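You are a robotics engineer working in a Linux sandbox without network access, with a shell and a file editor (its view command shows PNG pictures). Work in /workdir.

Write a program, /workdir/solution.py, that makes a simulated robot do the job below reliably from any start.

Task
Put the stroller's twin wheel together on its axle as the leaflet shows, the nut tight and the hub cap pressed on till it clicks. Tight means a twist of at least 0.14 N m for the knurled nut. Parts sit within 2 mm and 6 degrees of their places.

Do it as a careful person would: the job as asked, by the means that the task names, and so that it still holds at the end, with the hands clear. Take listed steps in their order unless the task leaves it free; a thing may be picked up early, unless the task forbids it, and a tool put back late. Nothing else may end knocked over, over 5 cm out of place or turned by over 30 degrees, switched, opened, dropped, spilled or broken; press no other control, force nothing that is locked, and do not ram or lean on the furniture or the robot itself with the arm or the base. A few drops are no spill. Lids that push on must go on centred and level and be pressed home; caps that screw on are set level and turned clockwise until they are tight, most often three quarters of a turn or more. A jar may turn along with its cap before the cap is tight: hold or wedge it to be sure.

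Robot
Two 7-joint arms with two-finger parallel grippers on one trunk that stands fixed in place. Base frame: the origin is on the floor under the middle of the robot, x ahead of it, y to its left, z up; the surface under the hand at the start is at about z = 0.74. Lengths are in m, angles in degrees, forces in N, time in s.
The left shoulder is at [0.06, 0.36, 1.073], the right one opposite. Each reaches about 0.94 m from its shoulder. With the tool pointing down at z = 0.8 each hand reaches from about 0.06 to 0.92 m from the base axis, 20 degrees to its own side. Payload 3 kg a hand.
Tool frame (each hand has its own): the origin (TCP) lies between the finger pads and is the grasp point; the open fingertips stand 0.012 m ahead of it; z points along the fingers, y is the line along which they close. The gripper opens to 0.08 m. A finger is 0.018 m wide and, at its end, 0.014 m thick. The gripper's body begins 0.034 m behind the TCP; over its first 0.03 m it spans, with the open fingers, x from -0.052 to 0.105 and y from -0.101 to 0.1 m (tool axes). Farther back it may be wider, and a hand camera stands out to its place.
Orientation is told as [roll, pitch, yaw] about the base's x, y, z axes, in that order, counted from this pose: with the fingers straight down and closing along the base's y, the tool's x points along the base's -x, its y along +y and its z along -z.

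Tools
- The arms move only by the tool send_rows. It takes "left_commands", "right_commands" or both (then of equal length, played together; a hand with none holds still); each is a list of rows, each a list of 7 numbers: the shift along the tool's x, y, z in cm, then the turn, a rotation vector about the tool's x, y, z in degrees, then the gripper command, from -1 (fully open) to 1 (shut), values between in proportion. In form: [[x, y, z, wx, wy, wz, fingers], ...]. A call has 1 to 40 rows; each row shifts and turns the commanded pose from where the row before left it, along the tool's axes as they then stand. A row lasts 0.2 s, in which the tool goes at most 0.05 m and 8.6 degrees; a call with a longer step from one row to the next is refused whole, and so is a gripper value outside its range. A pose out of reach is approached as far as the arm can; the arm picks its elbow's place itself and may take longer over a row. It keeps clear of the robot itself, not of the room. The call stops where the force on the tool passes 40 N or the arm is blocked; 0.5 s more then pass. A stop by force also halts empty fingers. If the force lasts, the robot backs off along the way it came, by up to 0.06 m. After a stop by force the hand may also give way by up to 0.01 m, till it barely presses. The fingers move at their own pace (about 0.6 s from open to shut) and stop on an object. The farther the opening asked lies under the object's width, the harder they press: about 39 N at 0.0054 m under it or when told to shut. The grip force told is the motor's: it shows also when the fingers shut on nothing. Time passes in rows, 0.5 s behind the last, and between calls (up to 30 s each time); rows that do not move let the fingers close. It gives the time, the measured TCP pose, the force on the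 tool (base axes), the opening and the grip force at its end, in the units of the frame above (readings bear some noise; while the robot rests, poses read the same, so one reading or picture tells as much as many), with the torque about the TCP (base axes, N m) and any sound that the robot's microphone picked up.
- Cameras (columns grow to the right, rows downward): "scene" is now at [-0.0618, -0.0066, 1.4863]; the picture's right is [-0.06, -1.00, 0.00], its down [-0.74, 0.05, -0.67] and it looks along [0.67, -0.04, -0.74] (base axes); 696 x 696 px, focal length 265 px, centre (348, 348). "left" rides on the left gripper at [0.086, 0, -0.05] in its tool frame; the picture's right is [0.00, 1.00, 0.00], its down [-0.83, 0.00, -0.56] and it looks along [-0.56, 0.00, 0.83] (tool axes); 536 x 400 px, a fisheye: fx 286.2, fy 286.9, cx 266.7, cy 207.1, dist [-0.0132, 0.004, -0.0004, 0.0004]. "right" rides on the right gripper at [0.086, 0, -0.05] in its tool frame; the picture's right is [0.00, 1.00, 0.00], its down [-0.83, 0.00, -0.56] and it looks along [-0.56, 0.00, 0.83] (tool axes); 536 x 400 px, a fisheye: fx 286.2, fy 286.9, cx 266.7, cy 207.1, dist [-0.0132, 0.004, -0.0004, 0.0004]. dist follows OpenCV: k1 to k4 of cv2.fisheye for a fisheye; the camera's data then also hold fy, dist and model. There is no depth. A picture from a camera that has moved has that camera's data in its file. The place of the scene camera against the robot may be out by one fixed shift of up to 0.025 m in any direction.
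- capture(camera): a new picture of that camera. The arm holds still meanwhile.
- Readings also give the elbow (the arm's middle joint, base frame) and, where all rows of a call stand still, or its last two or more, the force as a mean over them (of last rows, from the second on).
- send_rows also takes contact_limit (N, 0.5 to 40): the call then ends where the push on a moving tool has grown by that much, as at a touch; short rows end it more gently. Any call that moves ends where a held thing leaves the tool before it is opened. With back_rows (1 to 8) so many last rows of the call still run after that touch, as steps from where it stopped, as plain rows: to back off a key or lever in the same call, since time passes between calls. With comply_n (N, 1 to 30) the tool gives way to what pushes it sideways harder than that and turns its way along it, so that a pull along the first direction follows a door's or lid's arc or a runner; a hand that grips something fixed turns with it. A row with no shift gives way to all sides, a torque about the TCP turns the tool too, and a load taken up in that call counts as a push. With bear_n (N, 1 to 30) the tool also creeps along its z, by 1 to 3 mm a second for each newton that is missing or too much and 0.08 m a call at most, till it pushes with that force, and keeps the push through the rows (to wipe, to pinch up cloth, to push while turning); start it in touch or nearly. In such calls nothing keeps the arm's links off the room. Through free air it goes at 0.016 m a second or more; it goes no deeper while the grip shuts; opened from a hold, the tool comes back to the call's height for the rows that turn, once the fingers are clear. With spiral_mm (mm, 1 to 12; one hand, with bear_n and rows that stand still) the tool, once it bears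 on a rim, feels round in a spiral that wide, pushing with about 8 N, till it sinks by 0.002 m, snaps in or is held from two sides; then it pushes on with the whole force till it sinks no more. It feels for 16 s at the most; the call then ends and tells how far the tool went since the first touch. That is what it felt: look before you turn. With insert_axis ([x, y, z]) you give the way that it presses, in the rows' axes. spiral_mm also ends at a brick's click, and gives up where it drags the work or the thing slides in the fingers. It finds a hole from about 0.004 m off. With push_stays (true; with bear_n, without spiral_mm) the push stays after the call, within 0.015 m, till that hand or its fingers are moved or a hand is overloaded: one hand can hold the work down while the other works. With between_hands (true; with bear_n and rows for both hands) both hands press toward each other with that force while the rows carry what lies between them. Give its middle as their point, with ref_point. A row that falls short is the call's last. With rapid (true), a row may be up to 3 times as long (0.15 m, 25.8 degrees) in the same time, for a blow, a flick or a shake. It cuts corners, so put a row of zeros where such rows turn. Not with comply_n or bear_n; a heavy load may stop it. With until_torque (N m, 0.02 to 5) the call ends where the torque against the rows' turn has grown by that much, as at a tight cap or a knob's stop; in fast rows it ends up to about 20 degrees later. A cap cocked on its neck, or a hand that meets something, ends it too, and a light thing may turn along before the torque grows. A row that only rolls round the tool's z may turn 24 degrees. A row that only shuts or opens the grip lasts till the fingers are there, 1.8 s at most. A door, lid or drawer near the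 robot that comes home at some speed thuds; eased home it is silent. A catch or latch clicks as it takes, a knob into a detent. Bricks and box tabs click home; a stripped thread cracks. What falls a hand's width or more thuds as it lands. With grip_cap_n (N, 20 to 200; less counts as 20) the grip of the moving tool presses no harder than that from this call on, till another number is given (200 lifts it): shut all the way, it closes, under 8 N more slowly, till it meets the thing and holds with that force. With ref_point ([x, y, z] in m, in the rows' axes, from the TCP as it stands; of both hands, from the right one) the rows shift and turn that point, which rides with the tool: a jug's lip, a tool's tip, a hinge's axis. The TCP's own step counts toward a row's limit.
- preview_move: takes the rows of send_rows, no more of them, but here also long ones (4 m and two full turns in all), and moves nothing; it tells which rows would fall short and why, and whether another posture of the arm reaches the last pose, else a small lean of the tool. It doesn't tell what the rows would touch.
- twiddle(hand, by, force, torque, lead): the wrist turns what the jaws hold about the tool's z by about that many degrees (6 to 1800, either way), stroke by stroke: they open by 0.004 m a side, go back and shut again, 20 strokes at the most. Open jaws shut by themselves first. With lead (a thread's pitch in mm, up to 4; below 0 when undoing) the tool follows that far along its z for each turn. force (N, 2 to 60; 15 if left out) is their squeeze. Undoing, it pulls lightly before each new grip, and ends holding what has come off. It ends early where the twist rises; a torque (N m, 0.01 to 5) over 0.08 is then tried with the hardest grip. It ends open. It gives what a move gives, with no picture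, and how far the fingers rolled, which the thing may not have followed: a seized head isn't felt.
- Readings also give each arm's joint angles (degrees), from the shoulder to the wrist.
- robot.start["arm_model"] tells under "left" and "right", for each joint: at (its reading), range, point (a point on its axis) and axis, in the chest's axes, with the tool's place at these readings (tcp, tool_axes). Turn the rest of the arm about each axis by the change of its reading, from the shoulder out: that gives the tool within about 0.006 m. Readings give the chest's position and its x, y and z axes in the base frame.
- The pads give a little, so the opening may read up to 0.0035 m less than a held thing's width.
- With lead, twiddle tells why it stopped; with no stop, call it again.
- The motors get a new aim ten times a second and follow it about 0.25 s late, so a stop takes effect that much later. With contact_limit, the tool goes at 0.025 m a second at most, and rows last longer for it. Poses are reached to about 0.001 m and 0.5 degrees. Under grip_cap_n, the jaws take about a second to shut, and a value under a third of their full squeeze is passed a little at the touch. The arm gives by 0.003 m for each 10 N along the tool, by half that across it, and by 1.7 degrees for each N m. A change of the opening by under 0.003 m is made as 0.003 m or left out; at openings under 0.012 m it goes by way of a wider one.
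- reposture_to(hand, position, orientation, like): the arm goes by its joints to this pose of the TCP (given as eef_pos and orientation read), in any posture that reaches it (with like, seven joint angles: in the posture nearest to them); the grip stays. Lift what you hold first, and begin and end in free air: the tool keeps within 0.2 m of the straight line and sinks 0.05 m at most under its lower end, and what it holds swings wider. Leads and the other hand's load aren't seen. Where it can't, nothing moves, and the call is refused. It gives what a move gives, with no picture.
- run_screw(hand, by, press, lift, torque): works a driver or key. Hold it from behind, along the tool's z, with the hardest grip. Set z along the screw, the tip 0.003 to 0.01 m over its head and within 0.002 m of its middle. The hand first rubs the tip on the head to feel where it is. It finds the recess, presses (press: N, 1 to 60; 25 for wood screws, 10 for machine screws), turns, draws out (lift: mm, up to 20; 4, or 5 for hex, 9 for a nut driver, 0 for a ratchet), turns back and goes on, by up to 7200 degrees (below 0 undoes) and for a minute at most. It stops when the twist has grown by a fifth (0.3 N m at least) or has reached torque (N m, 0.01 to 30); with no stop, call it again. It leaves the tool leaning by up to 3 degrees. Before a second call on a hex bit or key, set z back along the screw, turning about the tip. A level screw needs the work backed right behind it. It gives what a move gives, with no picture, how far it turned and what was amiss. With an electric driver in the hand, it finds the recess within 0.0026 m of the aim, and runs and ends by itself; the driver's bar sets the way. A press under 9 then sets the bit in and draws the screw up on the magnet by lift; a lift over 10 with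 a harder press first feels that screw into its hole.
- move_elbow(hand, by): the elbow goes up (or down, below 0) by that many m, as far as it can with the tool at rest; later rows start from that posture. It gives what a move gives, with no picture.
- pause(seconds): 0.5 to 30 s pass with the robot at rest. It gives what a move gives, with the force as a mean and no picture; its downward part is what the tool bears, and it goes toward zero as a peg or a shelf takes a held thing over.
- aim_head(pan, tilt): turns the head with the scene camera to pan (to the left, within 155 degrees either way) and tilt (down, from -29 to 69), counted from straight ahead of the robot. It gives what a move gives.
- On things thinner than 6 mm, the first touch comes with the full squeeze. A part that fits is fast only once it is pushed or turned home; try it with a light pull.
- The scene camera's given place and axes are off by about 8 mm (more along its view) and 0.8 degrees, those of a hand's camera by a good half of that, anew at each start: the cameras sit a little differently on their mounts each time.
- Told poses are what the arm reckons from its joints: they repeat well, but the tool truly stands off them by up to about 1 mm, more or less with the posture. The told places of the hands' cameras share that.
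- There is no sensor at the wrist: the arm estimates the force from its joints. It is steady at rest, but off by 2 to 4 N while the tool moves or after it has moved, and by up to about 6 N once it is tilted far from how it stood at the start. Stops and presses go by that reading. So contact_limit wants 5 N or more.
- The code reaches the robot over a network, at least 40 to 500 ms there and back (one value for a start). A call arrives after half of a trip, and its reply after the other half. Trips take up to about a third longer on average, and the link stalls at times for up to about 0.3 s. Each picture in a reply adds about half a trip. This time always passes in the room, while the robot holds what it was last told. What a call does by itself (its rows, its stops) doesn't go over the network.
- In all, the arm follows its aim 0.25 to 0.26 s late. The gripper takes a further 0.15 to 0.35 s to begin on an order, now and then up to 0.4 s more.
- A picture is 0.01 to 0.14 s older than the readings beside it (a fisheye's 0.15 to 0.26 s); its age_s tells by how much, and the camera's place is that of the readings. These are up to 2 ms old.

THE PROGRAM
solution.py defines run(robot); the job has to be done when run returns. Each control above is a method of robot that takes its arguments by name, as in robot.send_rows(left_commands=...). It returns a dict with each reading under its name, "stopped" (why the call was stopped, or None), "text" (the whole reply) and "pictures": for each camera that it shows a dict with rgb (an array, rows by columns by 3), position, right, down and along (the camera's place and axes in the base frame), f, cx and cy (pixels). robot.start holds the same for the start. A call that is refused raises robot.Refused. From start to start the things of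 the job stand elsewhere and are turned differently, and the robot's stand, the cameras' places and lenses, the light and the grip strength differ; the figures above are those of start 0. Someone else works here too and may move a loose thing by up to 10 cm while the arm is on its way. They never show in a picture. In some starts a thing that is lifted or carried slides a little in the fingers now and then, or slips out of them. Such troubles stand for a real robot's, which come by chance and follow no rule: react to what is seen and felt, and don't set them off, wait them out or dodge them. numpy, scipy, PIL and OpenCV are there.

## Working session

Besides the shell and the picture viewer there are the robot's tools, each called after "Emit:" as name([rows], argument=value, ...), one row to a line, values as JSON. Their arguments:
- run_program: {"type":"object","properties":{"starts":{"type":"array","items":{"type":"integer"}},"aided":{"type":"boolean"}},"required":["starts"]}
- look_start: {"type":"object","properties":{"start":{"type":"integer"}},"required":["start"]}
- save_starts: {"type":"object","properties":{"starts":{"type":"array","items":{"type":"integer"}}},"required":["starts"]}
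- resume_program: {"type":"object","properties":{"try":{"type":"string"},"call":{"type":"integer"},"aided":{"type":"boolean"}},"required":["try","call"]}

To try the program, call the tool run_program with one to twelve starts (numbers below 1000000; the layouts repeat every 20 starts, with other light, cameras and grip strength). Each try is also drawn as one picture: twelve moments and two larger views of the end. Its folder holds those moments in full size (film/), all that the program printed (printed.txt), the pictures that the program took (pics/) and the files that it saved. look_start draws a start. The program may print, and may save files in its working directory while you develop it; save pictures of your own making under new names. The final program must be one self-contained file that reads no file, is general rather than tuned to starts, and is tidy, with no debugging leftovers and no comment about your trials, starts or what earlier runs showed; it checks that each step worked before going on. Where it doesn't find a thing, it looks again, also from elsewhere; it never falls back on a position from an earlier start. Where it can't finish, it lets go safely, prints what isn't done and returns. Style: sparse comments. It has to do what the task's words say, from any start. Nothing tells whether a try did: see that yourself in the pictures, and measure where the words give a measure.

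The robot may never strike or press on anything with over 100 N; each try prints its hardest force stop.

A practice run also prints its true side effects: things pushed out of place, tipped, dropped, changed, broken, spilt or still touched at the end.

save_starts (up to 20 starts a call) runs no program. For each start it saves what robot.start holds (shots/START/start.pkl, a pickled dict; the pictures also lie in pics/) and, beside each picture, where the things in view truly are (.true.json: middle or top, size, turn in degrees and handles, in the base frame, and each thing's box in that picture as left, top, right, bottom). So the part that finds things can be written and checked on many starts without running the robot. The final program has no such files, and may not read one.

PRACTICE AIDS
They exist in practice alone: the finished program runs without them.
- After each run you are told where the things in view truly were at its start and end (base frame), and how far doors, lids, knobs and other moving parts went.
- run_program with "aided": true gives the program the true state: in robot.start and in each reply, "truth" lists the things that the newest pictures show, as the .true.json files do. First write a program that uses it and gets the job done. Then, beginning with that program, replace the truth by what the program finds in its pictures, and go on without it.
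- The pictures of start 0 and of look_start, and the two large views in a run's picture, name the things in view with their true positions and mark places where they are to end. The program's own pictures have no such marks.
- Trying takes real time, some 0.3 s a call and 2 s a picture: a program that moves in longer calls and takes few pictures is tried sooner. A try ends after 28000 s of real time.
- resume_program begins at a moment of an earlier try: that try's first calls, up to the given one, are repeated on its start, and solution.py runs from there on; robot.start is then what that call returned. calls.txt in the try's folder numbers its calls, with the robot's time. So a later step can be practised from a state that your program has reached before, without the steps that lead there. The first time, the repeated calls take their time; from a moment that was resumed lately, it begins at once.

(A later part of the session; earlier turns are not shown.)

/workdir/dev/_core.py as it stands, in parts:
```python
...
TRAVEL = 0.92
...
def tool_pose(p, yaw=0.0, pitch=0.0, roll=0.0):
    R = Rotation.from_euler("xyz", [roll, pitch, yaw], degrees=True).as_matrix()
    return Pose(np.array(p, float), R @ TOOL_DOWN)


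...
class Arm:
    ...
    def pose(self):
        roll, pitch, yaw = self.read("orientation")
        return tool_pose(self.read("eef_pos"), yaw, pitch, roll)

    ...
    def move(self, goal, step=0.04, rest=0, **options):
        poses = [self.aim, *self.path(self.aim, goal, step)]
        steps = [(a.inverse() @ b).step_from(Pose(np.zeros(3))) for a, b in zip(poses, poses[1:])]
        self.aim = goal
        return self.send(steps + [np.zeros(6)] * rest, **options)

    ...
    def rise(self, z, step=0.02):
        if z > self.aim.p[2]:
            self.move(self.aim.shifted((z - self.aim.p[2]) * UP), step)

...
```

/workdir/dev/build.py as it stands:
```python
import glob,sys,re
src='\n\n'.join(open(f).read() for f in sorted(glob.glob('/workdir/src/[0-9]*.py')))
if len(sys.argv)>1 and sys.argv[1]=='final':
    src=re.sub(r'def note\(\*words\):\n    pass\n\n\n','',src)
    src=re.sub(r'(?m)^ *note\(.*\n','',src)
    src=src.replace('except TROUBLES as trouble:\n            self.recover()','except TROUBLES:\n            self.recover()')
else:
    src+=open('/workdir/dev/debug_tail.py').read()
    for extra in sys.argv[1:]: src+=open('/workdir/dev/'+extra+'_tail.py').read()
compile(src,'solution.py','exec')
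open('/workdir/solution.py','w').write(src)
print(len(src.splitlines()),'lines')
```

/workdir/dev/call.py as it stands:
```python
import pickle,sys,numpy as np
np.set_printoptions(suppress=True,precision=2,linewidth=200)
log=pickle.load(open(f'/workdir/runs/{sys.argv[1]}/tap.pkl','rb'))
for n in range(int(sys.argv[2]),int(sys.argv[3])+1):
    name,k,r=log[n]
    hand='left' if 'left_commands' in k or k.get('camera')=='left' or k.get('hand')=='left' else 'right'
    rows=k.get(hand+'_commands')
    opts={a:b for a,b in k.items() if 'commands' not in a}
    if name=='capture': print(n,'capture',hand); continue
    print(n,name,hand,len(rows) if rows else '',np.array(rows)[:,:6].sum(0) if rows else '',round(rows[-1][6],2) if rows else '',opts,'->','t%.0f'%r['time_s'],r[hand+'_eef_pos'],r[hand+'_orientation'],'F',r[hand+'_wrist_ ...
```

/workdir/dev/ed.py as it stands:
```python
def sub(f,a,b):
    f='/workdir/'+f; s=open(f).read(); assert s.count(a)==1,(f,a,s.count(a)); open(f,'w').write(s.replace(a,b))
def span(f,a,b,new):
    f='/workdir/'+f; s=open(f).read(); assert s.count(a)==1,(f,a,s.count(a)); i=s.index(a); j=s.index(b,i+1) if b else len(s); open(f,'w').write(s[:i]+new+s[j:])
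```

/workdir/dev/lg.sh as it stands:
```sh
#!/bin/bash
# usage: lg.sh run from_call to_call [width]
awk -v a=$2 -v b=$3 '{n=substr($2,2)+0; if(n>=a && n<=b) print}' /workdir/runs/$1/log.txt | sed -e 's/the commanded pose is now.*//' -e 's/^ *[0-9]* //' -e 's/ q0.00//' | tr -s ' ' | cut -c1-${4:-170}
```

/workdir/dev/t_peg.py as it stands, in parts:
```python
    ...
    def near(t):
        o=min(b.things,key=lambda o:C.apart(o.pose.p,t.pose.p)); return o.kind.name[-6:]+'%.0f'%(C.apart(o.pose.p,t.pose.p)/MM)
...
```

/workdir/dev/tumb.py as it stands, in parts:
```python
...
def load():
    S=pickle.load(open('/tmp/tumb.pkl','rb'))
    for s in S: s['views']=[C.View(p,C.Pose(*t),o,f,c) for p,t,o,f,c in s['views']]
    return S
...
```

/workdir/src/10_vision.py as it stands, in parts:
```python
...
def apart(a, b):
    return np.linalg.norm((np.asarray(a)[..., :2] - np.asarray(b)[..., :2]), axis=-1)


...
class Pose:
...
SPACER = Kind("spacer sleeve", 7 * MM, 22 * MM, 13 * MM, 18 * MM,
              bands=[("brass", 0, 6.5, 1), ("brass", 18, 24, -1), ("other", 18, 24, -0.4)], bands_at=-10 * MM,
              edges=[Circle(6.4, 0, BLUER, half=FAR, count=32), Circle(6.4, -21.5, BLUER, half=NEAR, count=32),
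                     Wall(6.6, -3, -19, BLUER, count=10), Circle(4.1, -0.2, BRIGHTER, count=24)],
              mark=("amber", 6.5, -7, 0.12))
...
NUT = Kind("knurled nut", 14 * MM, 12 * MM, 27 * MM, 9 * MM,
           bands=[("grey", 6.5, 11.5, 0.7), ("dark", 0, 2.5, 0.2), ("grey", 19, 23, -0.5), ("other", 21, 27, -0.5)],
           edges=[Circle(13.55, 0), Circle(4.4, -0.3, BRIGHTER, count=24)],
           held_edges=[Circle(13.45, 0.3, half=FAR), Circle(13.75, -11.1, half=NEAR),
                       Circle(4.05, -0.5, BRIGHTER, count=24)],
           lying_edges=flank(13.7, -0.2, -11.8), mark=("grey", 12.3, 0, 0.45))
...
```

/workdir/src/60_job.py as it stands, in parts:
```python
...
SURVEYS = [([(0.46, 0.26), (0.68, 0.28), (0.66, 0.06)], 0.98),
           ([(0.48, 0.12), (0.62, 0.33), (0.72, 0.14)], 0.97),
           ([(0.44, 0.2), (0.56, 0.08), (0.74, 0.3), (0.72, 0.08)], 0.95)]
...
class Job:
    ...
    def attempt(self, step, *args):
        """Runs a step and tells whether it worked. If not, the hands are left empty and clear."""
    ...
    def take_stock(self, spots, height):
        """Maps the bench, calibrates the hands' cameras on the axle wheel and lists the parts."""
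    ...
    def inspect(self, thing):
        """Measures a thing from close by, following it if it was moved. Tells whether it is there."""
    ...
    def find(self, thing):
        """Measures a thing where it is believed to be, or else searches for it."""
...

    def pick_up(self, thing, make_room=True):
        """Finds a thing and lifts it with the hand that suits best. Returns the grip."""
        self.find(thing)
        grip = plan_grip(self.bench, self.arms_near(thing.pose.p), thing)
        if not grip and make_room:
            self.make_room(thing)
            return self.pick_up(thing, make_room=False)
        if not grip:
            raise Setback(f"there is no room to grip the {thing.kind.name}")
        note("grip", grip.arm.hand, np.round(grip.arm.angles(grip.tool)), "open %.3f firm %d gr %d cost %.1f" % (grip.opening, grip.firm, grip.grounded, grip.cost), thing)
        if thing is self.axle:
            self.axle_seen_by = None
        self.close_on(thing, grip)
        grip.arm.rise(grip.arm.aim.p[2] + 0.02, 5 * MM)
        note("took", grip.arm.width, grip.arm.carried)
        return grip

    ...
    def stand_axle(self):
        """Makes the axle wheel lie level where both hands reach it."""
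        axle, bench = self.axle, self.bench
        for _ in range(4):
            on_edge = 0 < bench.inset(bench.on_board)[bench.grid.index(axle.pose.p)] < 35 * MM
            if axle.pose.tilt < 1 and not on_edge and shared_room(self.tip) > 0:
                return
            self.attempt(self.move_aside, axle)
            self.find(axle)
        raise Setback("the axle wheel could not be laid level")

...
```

Emit:
run_program(starts=[601,603,606,608,614,616], aided=true)

```text
start 601: the program ran to its end; ended at 1293 s after 752 calls; force stops 0; side effects: none; picture: runs/031_start601/film.png
truly, at the start (base frame, m): axle wheel middle [0.606, -0.086, 0.807], turned -99.0 degrees; brake ring middle [0.693, 0.039, 0.754], turned 87.0 degrees; nylon washer middle [0.623, 0.16, 0.759], turned -90.0 degrees; ball bearing middle [0.693, 0.195, 0.761], turned -90.0 degrees; spacer sleeve middle [0.802, 0.23, 0.761], turned -105.0 degrees; ball bearing middle [0.693, 0.255, 0.761], turned -90.0 degrees; nylon washer middle [0.623, 0.215, 0.759], turned -90.0 degrees; loose wheel middle [0.781, -0.239, 0.763], turned 85.0 degrees; nylon washer middle [0.623, 0.27, 0.759], turned -90.0 degrees; leg bracket middle [0.796, 0.035, 0.766], turned -68.0 degrees; knurled nut middle [0.612, 0.027, 0.756], turned 64.0 degrees; hub cap middle [0.547, -0.372, 0.762], turned 131.0 degrees; blue work board middle [0.708, -0.065, 0.749], turned -90.0 degrees
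truly, at the end (base frame, m): axle wheel middle [0.606, -0.086, 0.807], turned -99.0 degrees; brake ring middle [0.693, 0.039, 0.754], turned 87.0 degrees; nylon washer middle [0.623, 0.16, 0.759], turned -90.0 degrees; ball bearing middle [0.693, 0.195, 0.761], turned -90.0 degrees; spacer sleeve middle [0.508, 0.095, 0.751], turned 163.0 degrees; ball bearing middle [0.499, 0.203, 0.743], turned 135.0 degrees; loose wheel middle [0.781, -0.239, 0.763], turned 85.0 degrees; leg bracket middle [0.796, 0.035, 0.766], turned -68.0 degrees; knurled nut middle [0.427, 0.008, 0.746], turned 112.0 degrees; hub cap middle [0.62, -0.32, 0.765], turned 110.0 degrees; blue work board middle [0.708, -0.065, 0.749], turned -90.0 degrees
cap 180 -> 0; cap 90 -> 0; nut 90 -> 0; bearing 90 -> 180; bearing 0 ; bearing 180 ; sleeve 90 -> 0; The twin wheel is assembled, with the nut tight and the cap clicked on.
cpu 37 s; flags: #339 p55 !!  ['left hand out of reach, approached as far as the arm can'] | #339 p55  left hand could not reach its aim spirals 0

start 603: the program ran to its end; ended at 1060 s after 625 calls; force stops 0; side effects: none; picture: runs/031_start603/film.png
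truly, at the start (base frame, m): axle wheel middle [0.668, 0.035, 0.807], turned -90.0 degrees; brake ring middle [0.585, 0.17, 0.754], turned -171.0 degrees; nylon washer middle [0.623, 0.26, 0.759], turned -90.0 degrees; ball bearing middle [0.693, 0.295, 0.761], turned -90.0 degrees; spacer sleeve middle [0.874, 0.258, 0.746], turned -91.0 degrees; ball bearing middle [0.693, 0.355, 0.761], turned -90.0 degrees; nylon washer middle [0.623, 0.315, 0.759], turned -90.0 degrees; loose wheel middle [0.767, -0.177, 0.763], turned -122.0 degrees; nylon washer middle [0.623, 0.37, 0.759], turned -90.0 degrees; leg bracket middle [0.821, 0.135, 0.766], turned 108.0 degrees; knurled nut middle [0.552, -0.035, 0.753], turned 58.0 degrees; hub cap middle [0.706, -0.323, 0.765], turned 47.0 degrees; blue work board middle [0.708, 0.035, 0.749], turned -90.0 degrees; twin wheel leaflet middle [0.984, -0.026, 0.873], turned -91.0 degrees
truly, at the end (base frame, m): axle wheel middle [0.668, 0.035, 0.807], turned -90.0 degrees; brake ring middle [0.585, 0.17, 0.754], turned -171.0 degrees; nylon washer middle [0.623, 0.26, 0.759], turned -90.0 degrees; ball bearing middle [0.723, 0.216, 0.753], turned 151.0 degrees; spacer sleeve middle [0.746, 0.23, 0.761], turned -125.0 degrees; ball bearing middle [0.693, 0.355, 0.761], turned -90.0 degrees; nylon washer middle [0.623, 0.315, 0.759], turned -90.0 degrees; loose wheel middle [0.767, -0.177, 0.763], turned -122.0 degrees; nylon washer middle [0.623, 0.37, 0.759], turned -90.0 degrees; leg bracket middle [0.435, -0.007, 0.756], turned 111.0 degrees; knurled nut middle [0.51, -0.06, 0.746], turned -12.0 degrees; hub cap middle [0.618, -0.314, 0.765], turned 116.0 degrees
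cap 180 -> 0; cap 180 -> 0; nut 180 ; nut 0 ; bearing 180 ; sleeve 180 ; The twin wheel is assembled, with the nut tight and the cap clicked on.
cpu 28 s; flags: #451 p68 !!  ['left hand out of reach, approached as far as the arm can'] | #451 p68  left hand could not reach its aim | #494 p71 !!  ['left hand out of reach, approached as far as the arm can'] | #494 p71  left hand could not reach its aim spirals 0

start 606: the program ran to its end; ended at 1214 s after 674 calls; force stops 0; side effects: none; picture: runs/031_start606/film.png
truly, at the start (base frame, m): axle wheel middle [0.482, -0.117, 0.804], turned -137.0 degrees; brake ring middle [0.405, 0.034, 0.744], turned 23.0 degrees; nylon washer middle [0.573, 0.16, 0.759], turned -90.0 degrees; ball bearing middle [0.643, 0.195, 0.761], turned -90.0 degrees; spacer sleeve middle [0.633, 0.151, 0.761], turned 81.0 degrees; ball bearing middle [0.643, 0.255, 0.761], turned -90.0 degrees; nylon washer middle [0.573, 0.215, 0.759], turned -90.0 degrees; loose wheel middle [0.693, -0.265, 0.763], turned -70.0 degrees; nylon washer middle [0.573, 0.27, 0.759], turned -90.0 degrees; leg bracket middle [0.71, 0.063, 0.766], turned -14.0 degrees; knurled nut middle [0.509, 0.018, 0.756], turned 118.0 degrees; hub cap middle [0.574, -0.418, 0.765], turned 104.0 degrees; blue work board middle [0.658, -0.065, 0.749], turned -90.0 degrees; twin wheel leaflet middle [0.936, -0.037, 0.873], turned -92.0 degrees
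truly, at the end (base frame, m): axle wheel middle [0.605, -0.082, 0.807], turned -137.0 degrees; brake ring middle [0.405, 0.034, 0.744], turned 23.0 degrees; nylon washer middle [0.573, 0.16, 0.759], turned -90.0 degrees; ball bearing middle [0.643, 0.195, 0.761], turned -90.0 degrees; spacer sleeve middle [0.542, 0.104, 0.761], turned -169.0 degrees; ball bearing middle [0.7, 0.33, 0.753], turned -173.0 degrees; nylon washer middle [0.573, 0.215, 0.759], turned -90.0 degrees; loose wheel middle [0.693, -0.265, 0.763], turned -70.0 degrees; nylon washer middle [0.573, 0.27, 0.759], turned -90.0 degrees; leg bracket middle [0.71, 0.063, 0.766], turned -14.0 degrees; knurled nut middle [0.528, 0.087, 0.756], turned -164.0 degrees; hub cap middle [0.561, -0.308, 0.765], turned 23.0 degrees; blue work board middle [0.658, -0.065, 0.749], turned -90.0 degrees
cap 180 -> 0; cap 90 -> 0; nut 180 ; nut 0 ; bearing 0 ; bearing 0 ; sleeve 90 FAILED; The twin wheel is assembled, with the nut tight and the cap clicked on.
cpu 32 s; flags: #489 p79  bearing slipped out of the fingers | #624 p99  fingers met something at the spacer sleeve | #650 p104  fingers met something at the spacer sleeve | #671 p109  fingers met something at the spacer sleeve spirals 0

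start 608: the program ran to its end; ended at 1182 s after 699 calls; force stops 0; side effects: none; picture: runs/031_start608/film.png
truly, at the start (base frame, m): axle wheel middle [0.576, 0.07, 0.804], turned 138.0 degrees; brake ring middle [0.546, -0.105, 0.744], turned 91.0 degrees; nylon washer middle [0.673, 0.21, 0.759], turned -90.0 degrees; ball bearing middle [0.743, 0.245, 0.761], turned -90.0 degrees; spacer sleeve middle [0.721, 0.191, 0.761], turned -102.0 degrees; ball bearing middle [0.743, 0.305, 0.761], turned -90.0 degrees; nylon washer middle [0.673, 0.265, 0.759], turned -90.0 degrees; loose wheel middle [0.807, -0.179, 0.763], turned 89.0 degrees; nylon washer middle [0.673, 0.32, 0.759], turned -90.0 degrees; leg bracket middle [0.854, 0.155, 0.766], turned 85.0 degrees; knurled nut middle [0.697, -0.113, 0.756], turned 59.0 degrees; hub cap middle [0.619, -0.378, 0.765], turned 66.0 degrees; blue work board middle [0.758, -0.015, 0.749], turned -90.0 degrees; twin wheel leaflet middle [1.027, -0.112, 0.873], turned -89.0 degrees
truly, at the end (base frame, m): axle wheel middle [0.52, 0.08, 0.797], turned 138.0 degrees; brake ring middle [0.546, -0.105, 0.744], turned 91.0 degrees; nylon washer middle [0.673, 0.21, 0.759], turned -90.0 degrees; ball bearing middle [0.743, 0.245, 0.761], turned -90.0 degrees; spacer sleeve middle [0.715, 0.129, 0.761], turned -115.0 degrees; ball bearing middle [0.719, 0.096, 0.753], turned -64.0 degrees; nylon washer middle [0.673, 0.265, 0.759], turned -90.0 degrees; loose wheel middle [0.807, -0.179, 0.763], turned 89.0 degrees; nylon washer middle [0.673, 0.32, 0.759], turned -90.0 degrees; leg bracket middle [0.854, 0.155, 0.766], turned 85.0 degrees; knurled nut middle [0.662, -0.044, 0.756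], turned 45.0 degrees; hub cap middle [0.693, -0.318, 0.765], turned -87.0 degrees
cap 180 -> 0; cap 180 -> 0; nut 0 ; bearing 90 -> 180; bearing 180 ; bearing 0 ; The twin wheel is assembled, with the nut tight and the cap clicked on.
cpu 31 s; flags: #417 p65 !!  ['right hand out of reach, approached as far as the arm can'] | #417 p65  right hand could not reach its aim | #685 p97 !!  ['left hand out of reach, approached as far as the arm can'] | #685 p97  left hand could not reach its aim spirals 0

start 614: the program ran to its end; ended at 961 s after 602 calls; force stops 0; side effects: none; picture: runs/031_start614/film.png
truly, at the start (base frame, m): axle wheel middle [0.668, -0.069, 0.807], turned -89.0 degrees; brake ring middle [0.543, 0.052, 0.751], turned -71.0 degrees; nylon washer middle [0.62, 0.156, 0.759], turned -89.0 degrees; ball bearing middle [0.689, 0.192, 0.761], turned -89.0 degrees; spacer sleeve middle [0.775, 0.277, 0.761], turned 136.0 degrees; ball bearing middle [0.689, 0.252, 0.761], turned -89.0 degrees; nylon washer middle [0.619, 0.211, 0.759], turned -89.0 degrees; loose wheel middle [0.804, -0.271, 0.763], turned 91.0 degrees; nylon washer middle [0.618, 0.266, 0.759], turned -89.0 degrees; leg bracket middle [0.81, 0.033, 0.766], turned -76.0 degrees; knurled nut middle [0.551, -0.094, 0.752], turned -87.0 degrees; hub cap middle [0.677, -0.448, 0.765], turned -109.0 degrees; blue work board middle [0.708, -0.068, 0.749], turned -89.0 degrees
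truly, at the end (base frame, m): axle wheel middle [0.668, -0.069, 0.807], turned -89.0 degrees; brake ring middle [0.543, 0.052, 0.751], turned -71.0 degrees; nylon washer middle [0.62, 0.156, 0.759], turned -89.0 degrees; ball bearing middle [0.689, 0.192, 0.761], turned -89.0 degrees; spacer sleeve middle [0.743, 0.296, 0.761], turned 97.0 degrees; nylon washer middle [0.619, 0.211, 0.759], turned -89.0 degrees; loose wheel middle [0.804, -0.271, 0.763], turned 91.0 degrees; nylon washer middle [0.618, 0.266, 0.759], turned -89.0 degrees; leg bracket middle [0.81, 0.033, 0.766], turned -76.0 degrees; knurled nut middle [0.469, -0.038, 0.746], turned -113.0 degrees; hub cap middle [0.65, -0.252, 0.772], turned 5.0 degrees; blue work board middle [0.708, -0.068, 0.749], turned -89.0 degrees
cap 90 -> 0; nut 90 -> 0; bearing 0 ; sleeve 90 -> 180; The twin wheel is assembled, with the nut tight and the cap clicked on.
cpu 29 s; flags: #198 p34  hub cap slipped out of the fingers | #228 p37 !!  ['left hand out of reach, approached as far as the arm can'] | #228 p37  left hand could not reach its aim | #229 p37 !!  ['left hand out of reach, approached as far as the arm can'] | #392 p58  bearing slipped out of the fingers | #423 p61 !!  ['left hand out of reach, approached as far as the arm can'] | #423 p61  left hand could not re spirals 0

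start 616: the program ran to its end; ended at 681 s after 459 calls; force stops 0; side effects: none; picture: runs/031_start616/film.png
truly, at the start (base frame, m): axle wheel middle [0.489, -0.058, 0.805], turned -65.0 degrees; brake ring middle [0.564, 0.094, 0.754], turned -70.0 degrees; nylon washer middle [0.573, 0.16, 0.759], turned -90.0 degrees; ball bearing middle [0.643, 0.195, 0.761], turned -90.0 degrees; spacer sleeve middle [0.735, 0.327, 0.761], turned -74.0 degrees; ball bearing middle [0.643, 0.255, 0.761], turned -90.0 degrees; nylon washer middle [0.573, 0.215, 0.759], turned -90.0 degrees; loose wheel middle [0.682, -0.278, 0.763], turned -179.0 degrees; nylon washer middle [0.573, 0.27, 0.759], turned -90.0 degrees; leg bracket middle [0.781, -0.068, 0.766], turned 78.0 degrees; knurled nut middle [0.625, -0.049, 0.756], turned -16.0 degrees; hub cap middle [0.581, -0.434, 0.765], turned -73.0 degrees; blue work board middle [0.658, -0.065, 0.749], turned -90.0 degrees; twin wheel leaflet middle [0.93, -0.03, 0.873], turned -90.0 degrees
truly, at the end (base frame, m): axle wheel middle [0.415, -0.101, 0.797], turned -65.0 degrees; brake ring middle [0.564, 0.094, 0.754], turned -70.0 degrees; nylon washer middle [0.573, 0.16, 0.759], turned -90.0 degrees; ball bearing middle [0.643, 0.195, 0.761], turned -90.0 degrees; spacer sleeve middle [0.697, 0.285, 0.761], turned 131.0 degrees; ball bearing middle [0.684, 0.311, 0.753], turned 124.0 degrees; nylon washer middle [0.573, 0.215, 0.759], turned -90.0 degrees; loose wheel middle [0.682, -0.278, 0.763], turned -179.0 degrees; nylon washer middle [0.573, 0.27, 0.759], turned -90.0 degrees; leg bracket middle [0.781, -0.068, 0.766], turned 78.0 degrees; knurled nut middle [0.623, -0.034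, 0.756], turned -15.0 degrees; hub cap middle [0.558, -0.322, 0.765], turned 31.0 degrees; blue work board middle [0.658, -0.065, 0.749], turned -90.0 degrees
cap 90 -> 0; nut 180 ; bearing 0 ; bearing 0 ; bearing 0 ; sleeve 180 ; The twin wheel is assembled, with the nut tight and the cap clicked on.
cpu 22 s; flags: #112 p25  hub cap is not where it was | #296 p53 !!  ['right hand out of reach, approached as far as the arm can'] | #296 p53  right hand could not reach its aim spirals 0
```

```bash
cd /workdir; cp dev/final_029.py solution.py; cd dev; bash lg.sh 031_start606 575 680 230; grep -n stock ../runs/031_start606/log.txt | cut -c1-900; cat crop.py | head -30
```

```text
#579 p93 inspect [sleev 0.676,0.160,0.7565 t89 q0.69 err -0.4,0.4,0.5 T90]
#585 p95 inspect [sleev 0.676,0.161,0.7564 t89 q0.79 err -0.5,0.6,0.4 T90]
#585 p95 grip left [-56. -16. -0.] open 0.031 firm 0 gr 1 cost 19.4 [sleev 0.676,0.161,0.7564 t89 q0.66 err -0.5,0.6,0.4 T90]
#587 p95 posture [ 13. 22. 4. 116. 17. 31. -54.] [-0. -0.2 0.2]
#590 p96 pregrasp [-0.46 0.75 -0. ] share 0.54
#597 p96 took 0.0118 [sleev 0.675,0.161,0.7752 t89 err -0.8,1.2,19.2 T90]
#602 p96 laid [ 0.51 -0.03 -0.49] [-101. 48. 0.] [sleev 0.543,0.110,0.7625 t25 err -133.5,-50.0,6.5 T90]
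#613 p98 inspect [sleev 0.541,0.105,0.7610 t0 q0.54 err -1.0,0.8,-0.0 T180]
#613 p98 grip left [-73. 0. 0.] open 0.031 firm 1 gr 0 cost 0.0 [sleev 0.541,0.105,0.7610 t0 q0.66 err -1.0,0.8,-0.0 T180]
#617 p99 pregrasp [0.18 1.15 0. ] share 0.53
#624 p99 touch 7.6
#624 p99 SETBACK the fingers met something at the spacer sleeve
#631 p101 axle left moved [0.1 0.09] share 0.91 [0.91 0.91]
#637 p103 inspect [sleev 0.541,0.105,0.7610 t0 q0.57 err -0.9,1.4,0.0 T180]
#637 p103 grip left [-161. 8. 0.] open 0.031 firm 1 gr 0 cost 1.3 [sleev 0.541,0.105,0.7610 t0 q0.66 err -0.9,1.4,0.0 T180]
#643 p104 pregrasp [ 0.65 -0.01 -0. ] share 0.82
#650 p104 touch 8.6
#650 p104 SETBACK the fingers met something at the spacer sleeve
#659 p106 axle left moved [0.12 0.01] share 0.88 [0.88 0.88]
#665 p108 inspect [sleev 0.541,0.105,0.7610 t0 q0.59 err -0.6,1.0,0.0 T180]
#665 p108 grip left [-73. 0. 0.] open 0.031 firm 1 gr 0 cost 1.5 [sleev 0.541,0.105,0.7610 t0 q0.66 err -0.6,1.0,0.0 T180]
#669 p109 pregrasp [-0.59 0.86 -0. ] share 0.57
#671 p109 touch 7.6
#671 p109 SETBACK the fingers met something at the spacer sleeve
#674 p109 posture [ -1. -11. -1. 146. -0. 45. -92.] [ 0.3 0. -0.3]
8:  98 #69 p17 stock [wheel 0.482,-0.117,0.8034 t7 q0.00 err -0.1,0.2,-0.6 T7] [wheel 0.692,-0.264,0.7630 t0 q0.81 err -1.0,1.0,0.0 T0] [brack 0.709,0.064,0.7660 t0 q0.88 err -1.4,1.4,0.0 T0] [ring 0.405,0.039,0.7440 t0 q0.80 err 0.1,4.7,0.0 T0] [washe 0.572,0.161,0.7595 t0 q0.84 err -0.6,0.6,0.5 T0] [washe 0.572,0.216,0.7595 t0 q0.82 err -0.6,0.6,0.5 T0] [washe 0.572,0.272,0.7595 t0 q0.74 err -0.6,1.5,0.5 T0] [beari 0.643,0.256,0.7615 t0 q0.84 err -0.4,0.5,0.5 T0] [beari 0.643,0.196,0.7615 t0 q0.81 err -0.4,0.7,0.5 T0] [cap 0.580,-0.422,0.7645 t0 q0.84 err 6.0,-4.0,-0.5 T0] [sleev 0.632,0.149,0.7610 t0 q0.66 err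 -0.8,-1.6,0.0 T0] [nut 0.509,0.021,0.7560 t0 q0.65 err -0.3,2.7,0.0 T0 axleyaw [-137.0]]
import sys,glob,cv2,numpy as np
from data import sheet,label
ims=[]
for a in sys.argv[3:]:
    run,p,*box=a.split(':')
    f=sorted(glob.glob(f'/workdir/runs/{run}/pics/*.png')); f=[x for x in f if not x.split('/')[-1].startswith('000_')]
    import pickle
    log=pickle.load(open(f'/workdir/runs/{run}/tap.pkl','rb')) if not ims or run!=last else log; last=run
    pics=[list(r['pictures'].values())[0]['rgb'] for n,k,r in log if n=='capture']
    im=np.ascontiguousarray(pics[int(p)][:,:,::-1])
    if box:
        x,y,h=map(int,box); im=im[max(y-h,0):y+h,max(x-h,0):x+h]
    s=int(sys.argv[2]); im=cv2.resize(im,(s*im.shape[1]//im.shape[0],s),interpolation=cv2.INTER_CUBIC)
    ims.append(label(im,a[4:]))
W=max(i.shape[1] for i in ims); ims=[cv2.copyMakeBorder(i,0,0,0,W-i.shape[1],0) for i in ims]
sheet(ims,int(sys.argv[1]),'/tmp/a.png')
```

```bash
cd /workdir/dev; python3 call.py 031_start606 617 626 200 | cut -c1-420; python3 call.py 031_start606 648 651 200 | cut -c1-420; python3 crop.py 3 420 031_start606:99:267:260:130 031_start606:104:267:260:130 031_start606:109:267:260:130 031_start606:98 031_start606:103 031_start606:108
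```

```text
617 capture left
618 send_rows left 3 [ 0.1   0.05  0.   -0.    0.    0.  ] 0.22 {} -> t1110 [0.5408, 0.1063, 0.7948] [0.0, 0.0, -73.4] F [-1.1, -2.8, 2.9] M [0.26, -0.04, 0.09] w 0.0311  
619 send_rows left 2 [-0.03  0.02  0.22  0.    0.    0.  ] 0.22 {} -> t1112 [0.5408, 0.1061, 0.793] [0.0, 0.0, -73.4] F [-2.1, -2.2, 2.6] M [0.22, -0.18, 0.17] w 0.0311  
620 send_rows left 2 [-0.01  0.02  0.05  0.    0.    0.  ] 0.22 {} -> t1113 [0.5417, 0.1061, 0.7918] [0.0, 0.0, -73.4] F [-2.4, -2.2, 3.3] M [0.12, -0.14, 0.14] w 0.0311  
621 send_rows left 2 [ 0.   -0.02 -0.01  0.    0.    0.  ] 0.22 {} -> t1114 [0.5416, 0.1061, 0.7918] [0.0, 0.0, -73.4] F [-2.4, -2.1, 3.3] M [0.11, -0.15, 0.14] w 0.0311  
622 send_rows left 2 [ 0.   -0.01 -0.01  0.    0.    0.  ] 0.22 {} -> t1116 [0.5407, 0.1061, 0.7918] [0.0, 0.0, -73.4] F [-1.8, -2.3, 2.7] M [0.16, -0.12, 0.13] w 0.0311  
623 send_rows left 2 [-0.01  0.01 -0.01  0.    0.    0.  ] 0.22 {} -> t1117 [0.5407, 0.1061, 0.7918] [0.0, 0.0, -73.4] F [-1.9, -2.4, 2.6] M [0.17, -0.12, 0.13] w 0.0311  
624 send_rows left 22 [-0.   0.   2.6 -0.   0.   0. ] 0.22 {'contact_limit': 7} -> t1121 [0.5417, 0.106, 0.7736] [-0.1, 0.0, -73.4] F [-2.4, -2.1, 2.0] M [0.11, -0.04, 0.28] w 0.0311 stopped in row 19 (left hand): the force on the tool changed by as much as was asked; the commanded pose now lies on the row's line, as far along as the tool got 
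625 send_rows left 15 [  0.    -0.03 -14.64  -0.     0.     0.  ] 0.22 {} -> t1125 [0.5413, 0.1061, 0.9203] [0.0, -0.1, -73.4] F [-0.9, -2.0, -0.6] M [0.11, -0.24, 0.17] w 0.0311  
626 send_rows left 6 [-21.82   1.06  -0.    -0.1   -0.03 -34.39] -1.0 {} -> t1127 [0.6641, -0.0788, 0.9197] [-0.1, 0.1, -38.6] F [-0.8, -1.0, 2.3] M [0.0, -0.17, 0.13] w 0.0795  
648 send_rows left 2 [-0.01  0.01  0.01  0.    0.    0.  ] 0.22 {} -> t1161 [0.5416, 0.1056, 0.7934] [-0.1, 8.1, -161.0] F [-0.7, -3.3, 2.0] M [0.32, 0.04, 0.27] w 0.0314  
649 send_rows left 2 [-0.01  0.01  0.01  0.    0.    0.  ] 0.22 {} -> t1162 [0.5416, 0.1056, 0.7934] [-0.1, 8.1, -161.0] F [-0.8, -3.2, 2.0] M [0.32, 0.03, 0.27] w 0.0314  
650 send_rows left 23 [-0.38  0.    2.69  0.    0.   -0.  ] 0.22 {'contact_limit': 7} -> t1167 [0.5414, 0.1049, 0.7746] [0.0, 8.1, -161.0] F [-0.7, -2.6, 2.9] M [0.2, 0.11, 0.32] w 0.0314 stopped in row 19 (left hand): the force on the tool changed by as much as was asked; the commanded pose now lies on the row's line, as far along as the tool got 
651 send_rows left 15 [  2.05  -0.   -14.39   0.     0.     0.  ] 0.22 {} -> t1170 [0.5412, 0.1052, 0.9202] [0.0, 8.1, -161.0] F [-1.5, -2.0, -0.2] M [0.15, -0.12, 0.25] w 0.0314  
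```

View /tmp/a.png

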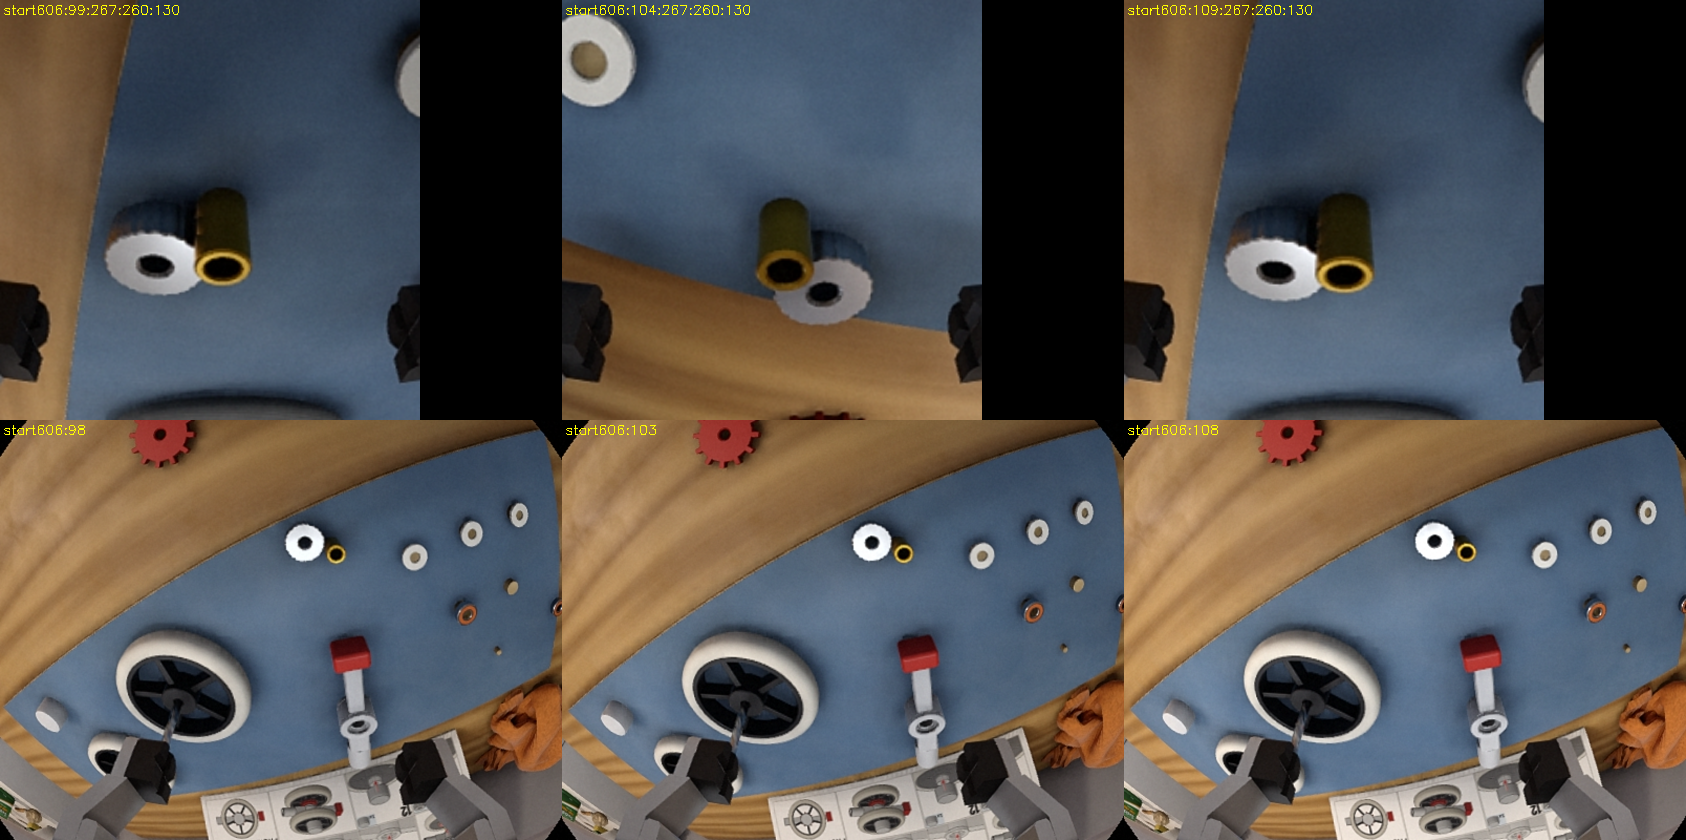

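```bash
cd /workdir/dev; python3 - <<'E'
from ed import *
sub('src/60_job.py','''    def pick_up(self, thing, make_room=True):
        """Finds a thing and lifts it with the hand that suits best. Returns the grip."""
        self.find(thing)
''','''    def check_neighbours(self, thing):
        """Follows up the parts that may have been moved next to a thing, where the fingers met something."""
        for other in self.bench.things:
            place = other.pose.p
            if other not in (thing, self.axle) and apart(place, thing.pose.p) < 0.14 + other.kind.sweep:
                if self.inspect(other) and apart(place, other.pose.p) > 0.015:
                    self.bench.bumps = []

    def pick_up(self, thing, make_room=True):
        """Finds a thing and lifts it with the hand that suits best. Returns the grip."""
        if self.bench.bumps:
            self.check_neighbours(thing)
        self.find(thing)
''')
sub('src/60_job.py','''        for _ in range(4):
            on_edge =''','''        for least in (0, 0, 0.08, 0.12, 0):
            on_edge =''')
sub('src/60_job.py','''            self.attempt(self.move_aside, axle)
''','''            self.attempt(self.move_aside, axle, least)
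''')
E
cat > near_tail.py <<'E'


def _near(self):
    for arm in self.arms:
        arm.rise(TRAVEL)
        arm.move(tool_pose([min(arm.aim.p[0], 0.46), arm.aim.p[1], 0.98]))
    self.take_stock(*SURVEYS[0]); self.stand_axle()
    get = lambda k: [t for t in self.bench.things if t.kind is k][0]
    nut = get(NUT); nut.pose = Pose(np.r_[0.47, 0.03, 0.752])
    for _ in range(5):
        if self.attempt(self.fetch, get(SPACER)):
            print('fetched after', _ + 1); break
Job.work = _near
E
cd ..; python3 dev/build.py near
```

```text
1949 lines
```

Emit:
resume_program(try="031_start606", call=626, aided=true)

```text
start 606: the program ran to its end; ended at 1401 s after 177 calls; force stops 0; side effects: sw sleeve is still touched; picture: runs/032_start606/film.png
truly, at the start (base frame, m): axle wheel middle [0.482, -0.117, 0.804], turned -137.0 degrees; brake ring middle [0.405, 0.034, 0.744], turned 23.0 degrees; nylon washer middle [0.573, 0.16, 0.759], turned -90.0 degrees; ball bearing middle [0.643, 0.195, 0.761], turned -90.0 degrees; spacer sleeve middle [0.633, 0.151, 0.761], turned 81.0 degrees; ball bearing middle [0.643, 0.255, 0.761], turned -90.0 degrees; nylon washer middle [0.573, 0.215, 0.759], turned -90.0 degrees; loose wheel middle [0.693, -0.265, 0.763], turned -70.0 degrees; nylon washer middle [0.573, 0.27, 0.759], turned -90.0 degrees; leg bracket middle [0.71, 0.063, 0.766], turned -14.0 degrees; knurled nut middle [0.509, 0.018, 0.756], turned 118.0 degrees; hub cap middle [0.574, -0.418, 0.765], turned 104.0 degrees; blue work board middle [0.658, -0.065, 0.749], turned -90.0 degrees; twin wheel leaflet middle [0.936, -0.037, 0.873], turned -92.0 degrees
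truly, at the end (base frame, m): axle wheel middle [0.605, -0.082, 0.807], turned -137.0 degrees; brake ring middle [0.405, 0.034, 0.744], turned 23.0 degrees; nylon washer middle [0.573, 0.16, 0.759], turned -90.0 degrees; ball bearing middle [0.643, 0.195, 0.761], turned -90.0 degrees; spacer sleeve middle [0.5, 0.38, 0.97], turned -114.0 degrees; ball bearing middle [0.7, 0.33, 0.753], turned -173.0 degrees; nylon washer middle [0.573, 0.215, 0.759], turned -90.0 degrees; loose wheel middle [0.693, -0.265, 0.763], turned -70.0 degrees; nylon washer middle [0.573, 0.27, 0.759], turned -90.0 degrees; leg bracket middle [0.71, 0.063, 0.766], turned -14.0 degrees; knurled nut middle [0.524, 0.089, 0.756], turned -152.0 degrees; hub cap middle [0.561, -0.308, 0.765], turned 23.0 degrees; blue work board middle [0.658, -0.065, 0.749], turned -90.0 degrees
fetched after 2
The twin wheel is assembled, with the nut tight and the cap clicked on.
cpu 12 s; flags: #101 p22  fingers met something at the spacer sleeve spirals 0
```

```bash
cd /workdir/dev; bash lg.sh 032_start606 60 200 200 | grep -v posture; cat > moved.py <<'E'
import pickle,glob,numpy as np,sys
for f in sorted(glob.glob('/workdir/runs/0*/tap.pkl')):
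    run=f.split('/')[-2]
    if int(run[:3]) not in map(int,sys.argv[1:]): continue
    log=pickle.load(open(f,'rb')); last={}; near={}; out=[]
    for n,(name,k,r) in enumerate(log):
        hands=[np.array(r[h+'_eef_pos']) for h in('left','right') if h+'_eef_pos' in r]
        for key,(c,m) in last.items():
            if any(np.linalg.norm((h-c)[:2])<0.11 and h[2]<0.885 for h in hands): near[key]=True
        if name not in('capture','start'): continue
        for t in r.get('truth',[]):
            if 'size' not in t or t['name'] in('nylon washer','ball bearing'): continue
            c=np.array(t['centre']); key=t['name']
            if key in last and np.linalg.norm(c-last[key][0])>0.015 and not near.get(key): out.append('%s #%d-%d %.0fmm'%(key,last[key][1],n,1e3*np.linalg.norm(c-last[key][0])))
            last[key]=(c,n); near[key]=any(np.linalg.norm((h-c)[:2])<0.11 and h[2]<0.9 for h in hands)
    print(run,out[:4])
E
python3 moved.py 22 28 31
```

```text
#74 p17 calibrate right [-5.1 -3.5 1.5] [ 0.14 -0.01 -0.31] share 0.93 [wheel 0.605,-0.082,0.8073 t0 err 0.3,-0.1,0.3 T0]
#74 p17 stock [wheel 0.605,-0.082,0.8073 t0 err 0.1,-0.2,0.3 T0] [wheel 0.692,-0.264,0.7630 t0 q0.82 err -1.0,1.0,0.0 T0] [brack 0.709,0.064,0.7660 t0 q0.92 err -1.4,1.0,0.0 T0] [ring 0.403,0.038,0.74
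#83 p19 axle left moved [-0.28 1.16] share 0.97 [0.97 0.97]
#89 p21 inspect [sleev 0.541,0.105,0.7610 t0 q0.55 err -0.7,0.6,-0.0 T180]
#89 p21 grip left [-67. -4. 0.] open 0.031 firm 1 gr 0 cost 1.9 [sleev 0.541,0.105,0.7610 t0 q0.60 err -0.7,0.6,-0.0 T180]
#94 p22 pregrasp [ 0.39 -0.16 -0. ] share 0.61
#101 p22 touch 7.9
#101 p22 SETBACK the fingers met something at the spacer sleeve
#108 p24 axle left moved [ 0.08 -0.12] share 0.98 [0.98 0.98]
#114 p26 inspect [brack 0.711,0.063,0.7660 t0 q0.58 err 0.9,0.2,-0.0 T0]
#120 p28 inspect [ring 0.404,0.035,0.7440 t0 q0.64 err -0.8,1.4,-0.0 T0]
#127 p30 inspect [washe 0.573,0.216,0.7595 t0 q0.95 err -0.5,1.1,0.5 T0]
#133 p32 inspect [washe 0.573,0.161,0.7595 t0 q0.98 err -0.3,1.2,0.5 T0]
#139 p34 inspect [beari 0.643,0.196,0.7615 t0 q0.93 err -0.3,1.4,0.5 T0] [beari 0.544,0.104,0.7672 t22 q0.42 err -98.9,-91.0,6.2 T0]
#145 p36 inspect [nut 0.484,-0.001,0.7560 t0 q0.08 err -44.4,-87.8,0.0 T0 axleyaw [-137.0]] [nut 0.364,-0.111,0.7560 t0 q0.06 err -163.5,-197.8,0.0 T0 axleyaw [-137.0]]
#152 p38 inspect [nut 0.363,-0.120,0.7460 t0 q0.06 err -164.7,-206.8,-10.0 T0 axleyaw [-137.0]]
#159 p40 inspect [sleev 0.541,0.105,0.7610 t0 q0.52 err -0.6,0.9,0.0 T180]
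#159 p40 grip left [-144. 0. 0.] open 0.031 firm 1 gr 0 cost 4.2 [sleev 0.541,0.105,0.7610 t0 q0.60 err -0.6,0.9,0.0 T180]
#165 p41 pregrasp [-1.09 -0.17 0. ] share 0.72
#175 p41 took 0.012 [sleev 0.540,0.105,0.7806 t0 err -1.8,1.1,19.6 T180]
022_start200 ['brake ring #100-104 61mm', 'spacer sleeve #237-241 61mm', 'leg bracket #345-349 57mm', 'leg bracket #349-354 21mm']
022_start201 ['brake ring #98-102 61mm', 'spacer sleeve #236-240 61mm', 'leg bracket #338-342 57mm', 'leg bracket #342-351 21mm']
022_start205 ['brake ring #102-106 61mm', 'spacer sleeve #242-246 60mm', 'leg bracket #327-331 58mm', 'leg bracket #331-340 20mm']
022_start206 ['brake ring #136-140 62mm', 'spacer sleeve #281-285 61mm', 'leg bracket #356-360 57mm', 'leg bracket #360-365 22mm']
022_start208 ['leg bracket #397-401 57mm', 'loose wheel #616-620 58mm', 'hub cap #878-882 59mm']
022_start211 ['brake ring #96-100 63mm', 'spacer sleeve #266-270 62mm', 'leg bracket #370-374 58mm', 'leg bracket #374-378 20mm']
022_start213 ['brake ring #104-108 61mm', 'spacer sleeve #304-308 60mm', 'leg bracket #381-385 58mm', 'leg bracket #385-394 22mm']
022_start216 ['leg bracket #375-379 59mm', 'loose wheel #533-537 58mm', 'hub cap #853-857 58mm']
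022_start217 ['brake ring #102-106 62mm', 'spacer sleeve #245-249 61mm', 'leg bracket #286-290 56mm', 'leg bracket #290-297 23mm']
022_start219 ['brake ring #122-126 61mm', 'spacer sleeve #255-259 60mm', 'leg bracket #405-409 57mm', 'leg bracket #409-415 24mm']
022_start3 ['brake ring #97-101 62mm', 'spacer sleeve #419-423 61mm', 'leg bracket #514-518 57mm', 'leg bracket #518-527 21mm']
022_start83 ['brake ring #95-99 62mm', 'spacer sleeve #337-341 60mm', 'leg bracket #432-436 57mm', 'leg bracket #436-444 22mm']
028_start308 ['leg bracket #359-363 58mm', 'loose wheel #516-520 58mm', 'hub cap #792-796 59mm']
028_start310 ['axle wheel #25-28 82mm', 'leg bracket #433-437 57mm', 'loose wheel #581-585 59mm', 'hub cap #849-853 59mm']
028_start318 ['leg bracket #415-419 57mm', 'loose wheel #581-585 58mm', 'hub cap #854-858 59mm']
028_start404 ['brake ring #97-101 62mm', 'spacer sleeve #231-235 60mm', 'leg bracket #353-357 56mm', 'leg bracket #357-366 22mm']
028_start407 ['brake ring #97-101 62mm', 'spacer sleeve #233-237 61mm', 'leg bracket #346-350 56mm', 'leg bracket #350-359 21mm']
028_start412 ['brake ring #89-93 62mm', 'spacer sleeve #228-232 61mm', 'leg bracket #309-313 57mm', 'leg bracket #313-317 22mm']
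028_start420 ['brake ring #97-101 61mm', 'spacer sleeve #238-242 61mm', 'leg bracket #342-346 57mm', 'leg bracket #346-355 21mm']
028_start422 ['brake ring #101-105 61mm', 'spacer sleeve #246-250 61mm', 'leg bracket #408-412 57mm', 'leg bracket #412-418 23mm']
028_start423 ['brake ring #97-101 62mm', 'spacer sleeve #326-330 61mm', 'leg bracket #418-422 57mm', 'leg bracket #422-430 20mm']
028_start429 ['brake ring #124-128 61mm', 'spacer sleeve #257-261 58mm', 'leg bracket #337-341 57mm', 'leg bracket #341-345 19mm']
028_start431 ['brake ring #101-105 61mm', 'spacer sleeve #247-251 61mm', 'leg bracket #358-362 57mm', 'leg bracket #362-371 21mm']
028_start435 ['leg bracket #346-350 58mm', 'loose wheel #515-519 59mm', 'hub cap #838-842 59mm']
031_start601 []
031_start603 []
031_start606 ['hub cap #235-247 138mm']
031_start608 []
031_start614 []
031_start616 []
```

```bash
cd /workdir/dev; grep stock ../runs/032_start606/log.txt | tr ']' '\n' | cut -c1-120; cat offline.py; python3 crop.py 2 400 032_start606:35 032_start606:36
```

```text
1236 #74 p17 stock [wheel 0.605,-0.082,0.8073 t0 q0.00 err 0.1,-0.2,0.3 T0
 [wheel 0.692,-0.264,0.7630 t0 q0.82 err -1.0,1.0,0.0 T0
 [brack 0.709,0.064,0.7660 t0 q0.92 err -1.4,1.0,0.0 T0
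 [ring 0.403,0.038,0.7440 t0 q0.80 err -2.0,3.8,0.0 T0
 [washe 0.572,0.216,0.7595 t0 q0.83 err -0.6,1.5,0.5 T0
 [washe 0.572,0.161,0.7595 t0 q0.83 err -0.6,1.5,0.5 T0
 [washe 0.572,0.271,0.7595 t0 q0.75 err -0.6,1.1,0.5 T0
 [beari 0.643,0.197,0.7615 t0 q0.87 err -0.4,1.6,0.5 T0
 [beari 0.697,0.330,0.7615 t0 q0.85 err -2.8,-0.4,8.5 T0
 [cap 0.560,-0.309,0.7645 t0 q0.88 err -1.0,-1.1,-0.5 T0
 [sleev 0.539,0.107,0.7610 t0 q0.60 err -3.4,2.9,0.0 T180
 [nut 0.527,0.089,0.7560 t0 q0.60 err -1.1,1.7,0.0 T0 axleyaw [-137.0


import sys; sys.path.insert(0,'/workdir/dev')
from data import *
C=load_src(); MM=1e-3; np.set_printoptions(suppress=True,precision=3,linewidth=200)
def captures(run):
    log=pickle.load(open(f'/workdir/runs/{run}/tap.pkl','rb'))
    out=[]
    for n,(name,k,r) in enumerate(log):
        if name=='capture':
            h=k['camera']; pr=log[n-1][2]
            ro,pi,ya=pr[h+'_orientation']; pic=r['pictures'][h]; pic['truth']=r.get('truth')
            out.append((h,pic,C.tool_pose(pr[h+'_eef_pos'],ya,pi,ro),pr[h+'_grip_width']))
    return log,out
class Fake:
    pass
def stock(run):
    log,caps=captures(run); rb=Fake(); rb.start=log[0][2]
    job=C.Job(rb); job.k=0
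    def view(i):
        h,pic,tool,w=caps[i]; arm=[a for a in job.arms if a.hand==h][0]
        return C.View(pic,tool,w,arm.mount_fix,arm.cast)
    def vf(arm,place,yaw):
        job.k+=1; assert caps[job.k-1][0]==arm.hand; return view(job.k-1)
    job.view_from=vf; job.view=view; job.caps=caps
    job.take_stock(*C.SURVEYS[0])
    return job
def show(t): return '%s %s tilt %.0f q%.2f'%(t.kind.name,t.middle,t.pose.tilt,t.score)
```

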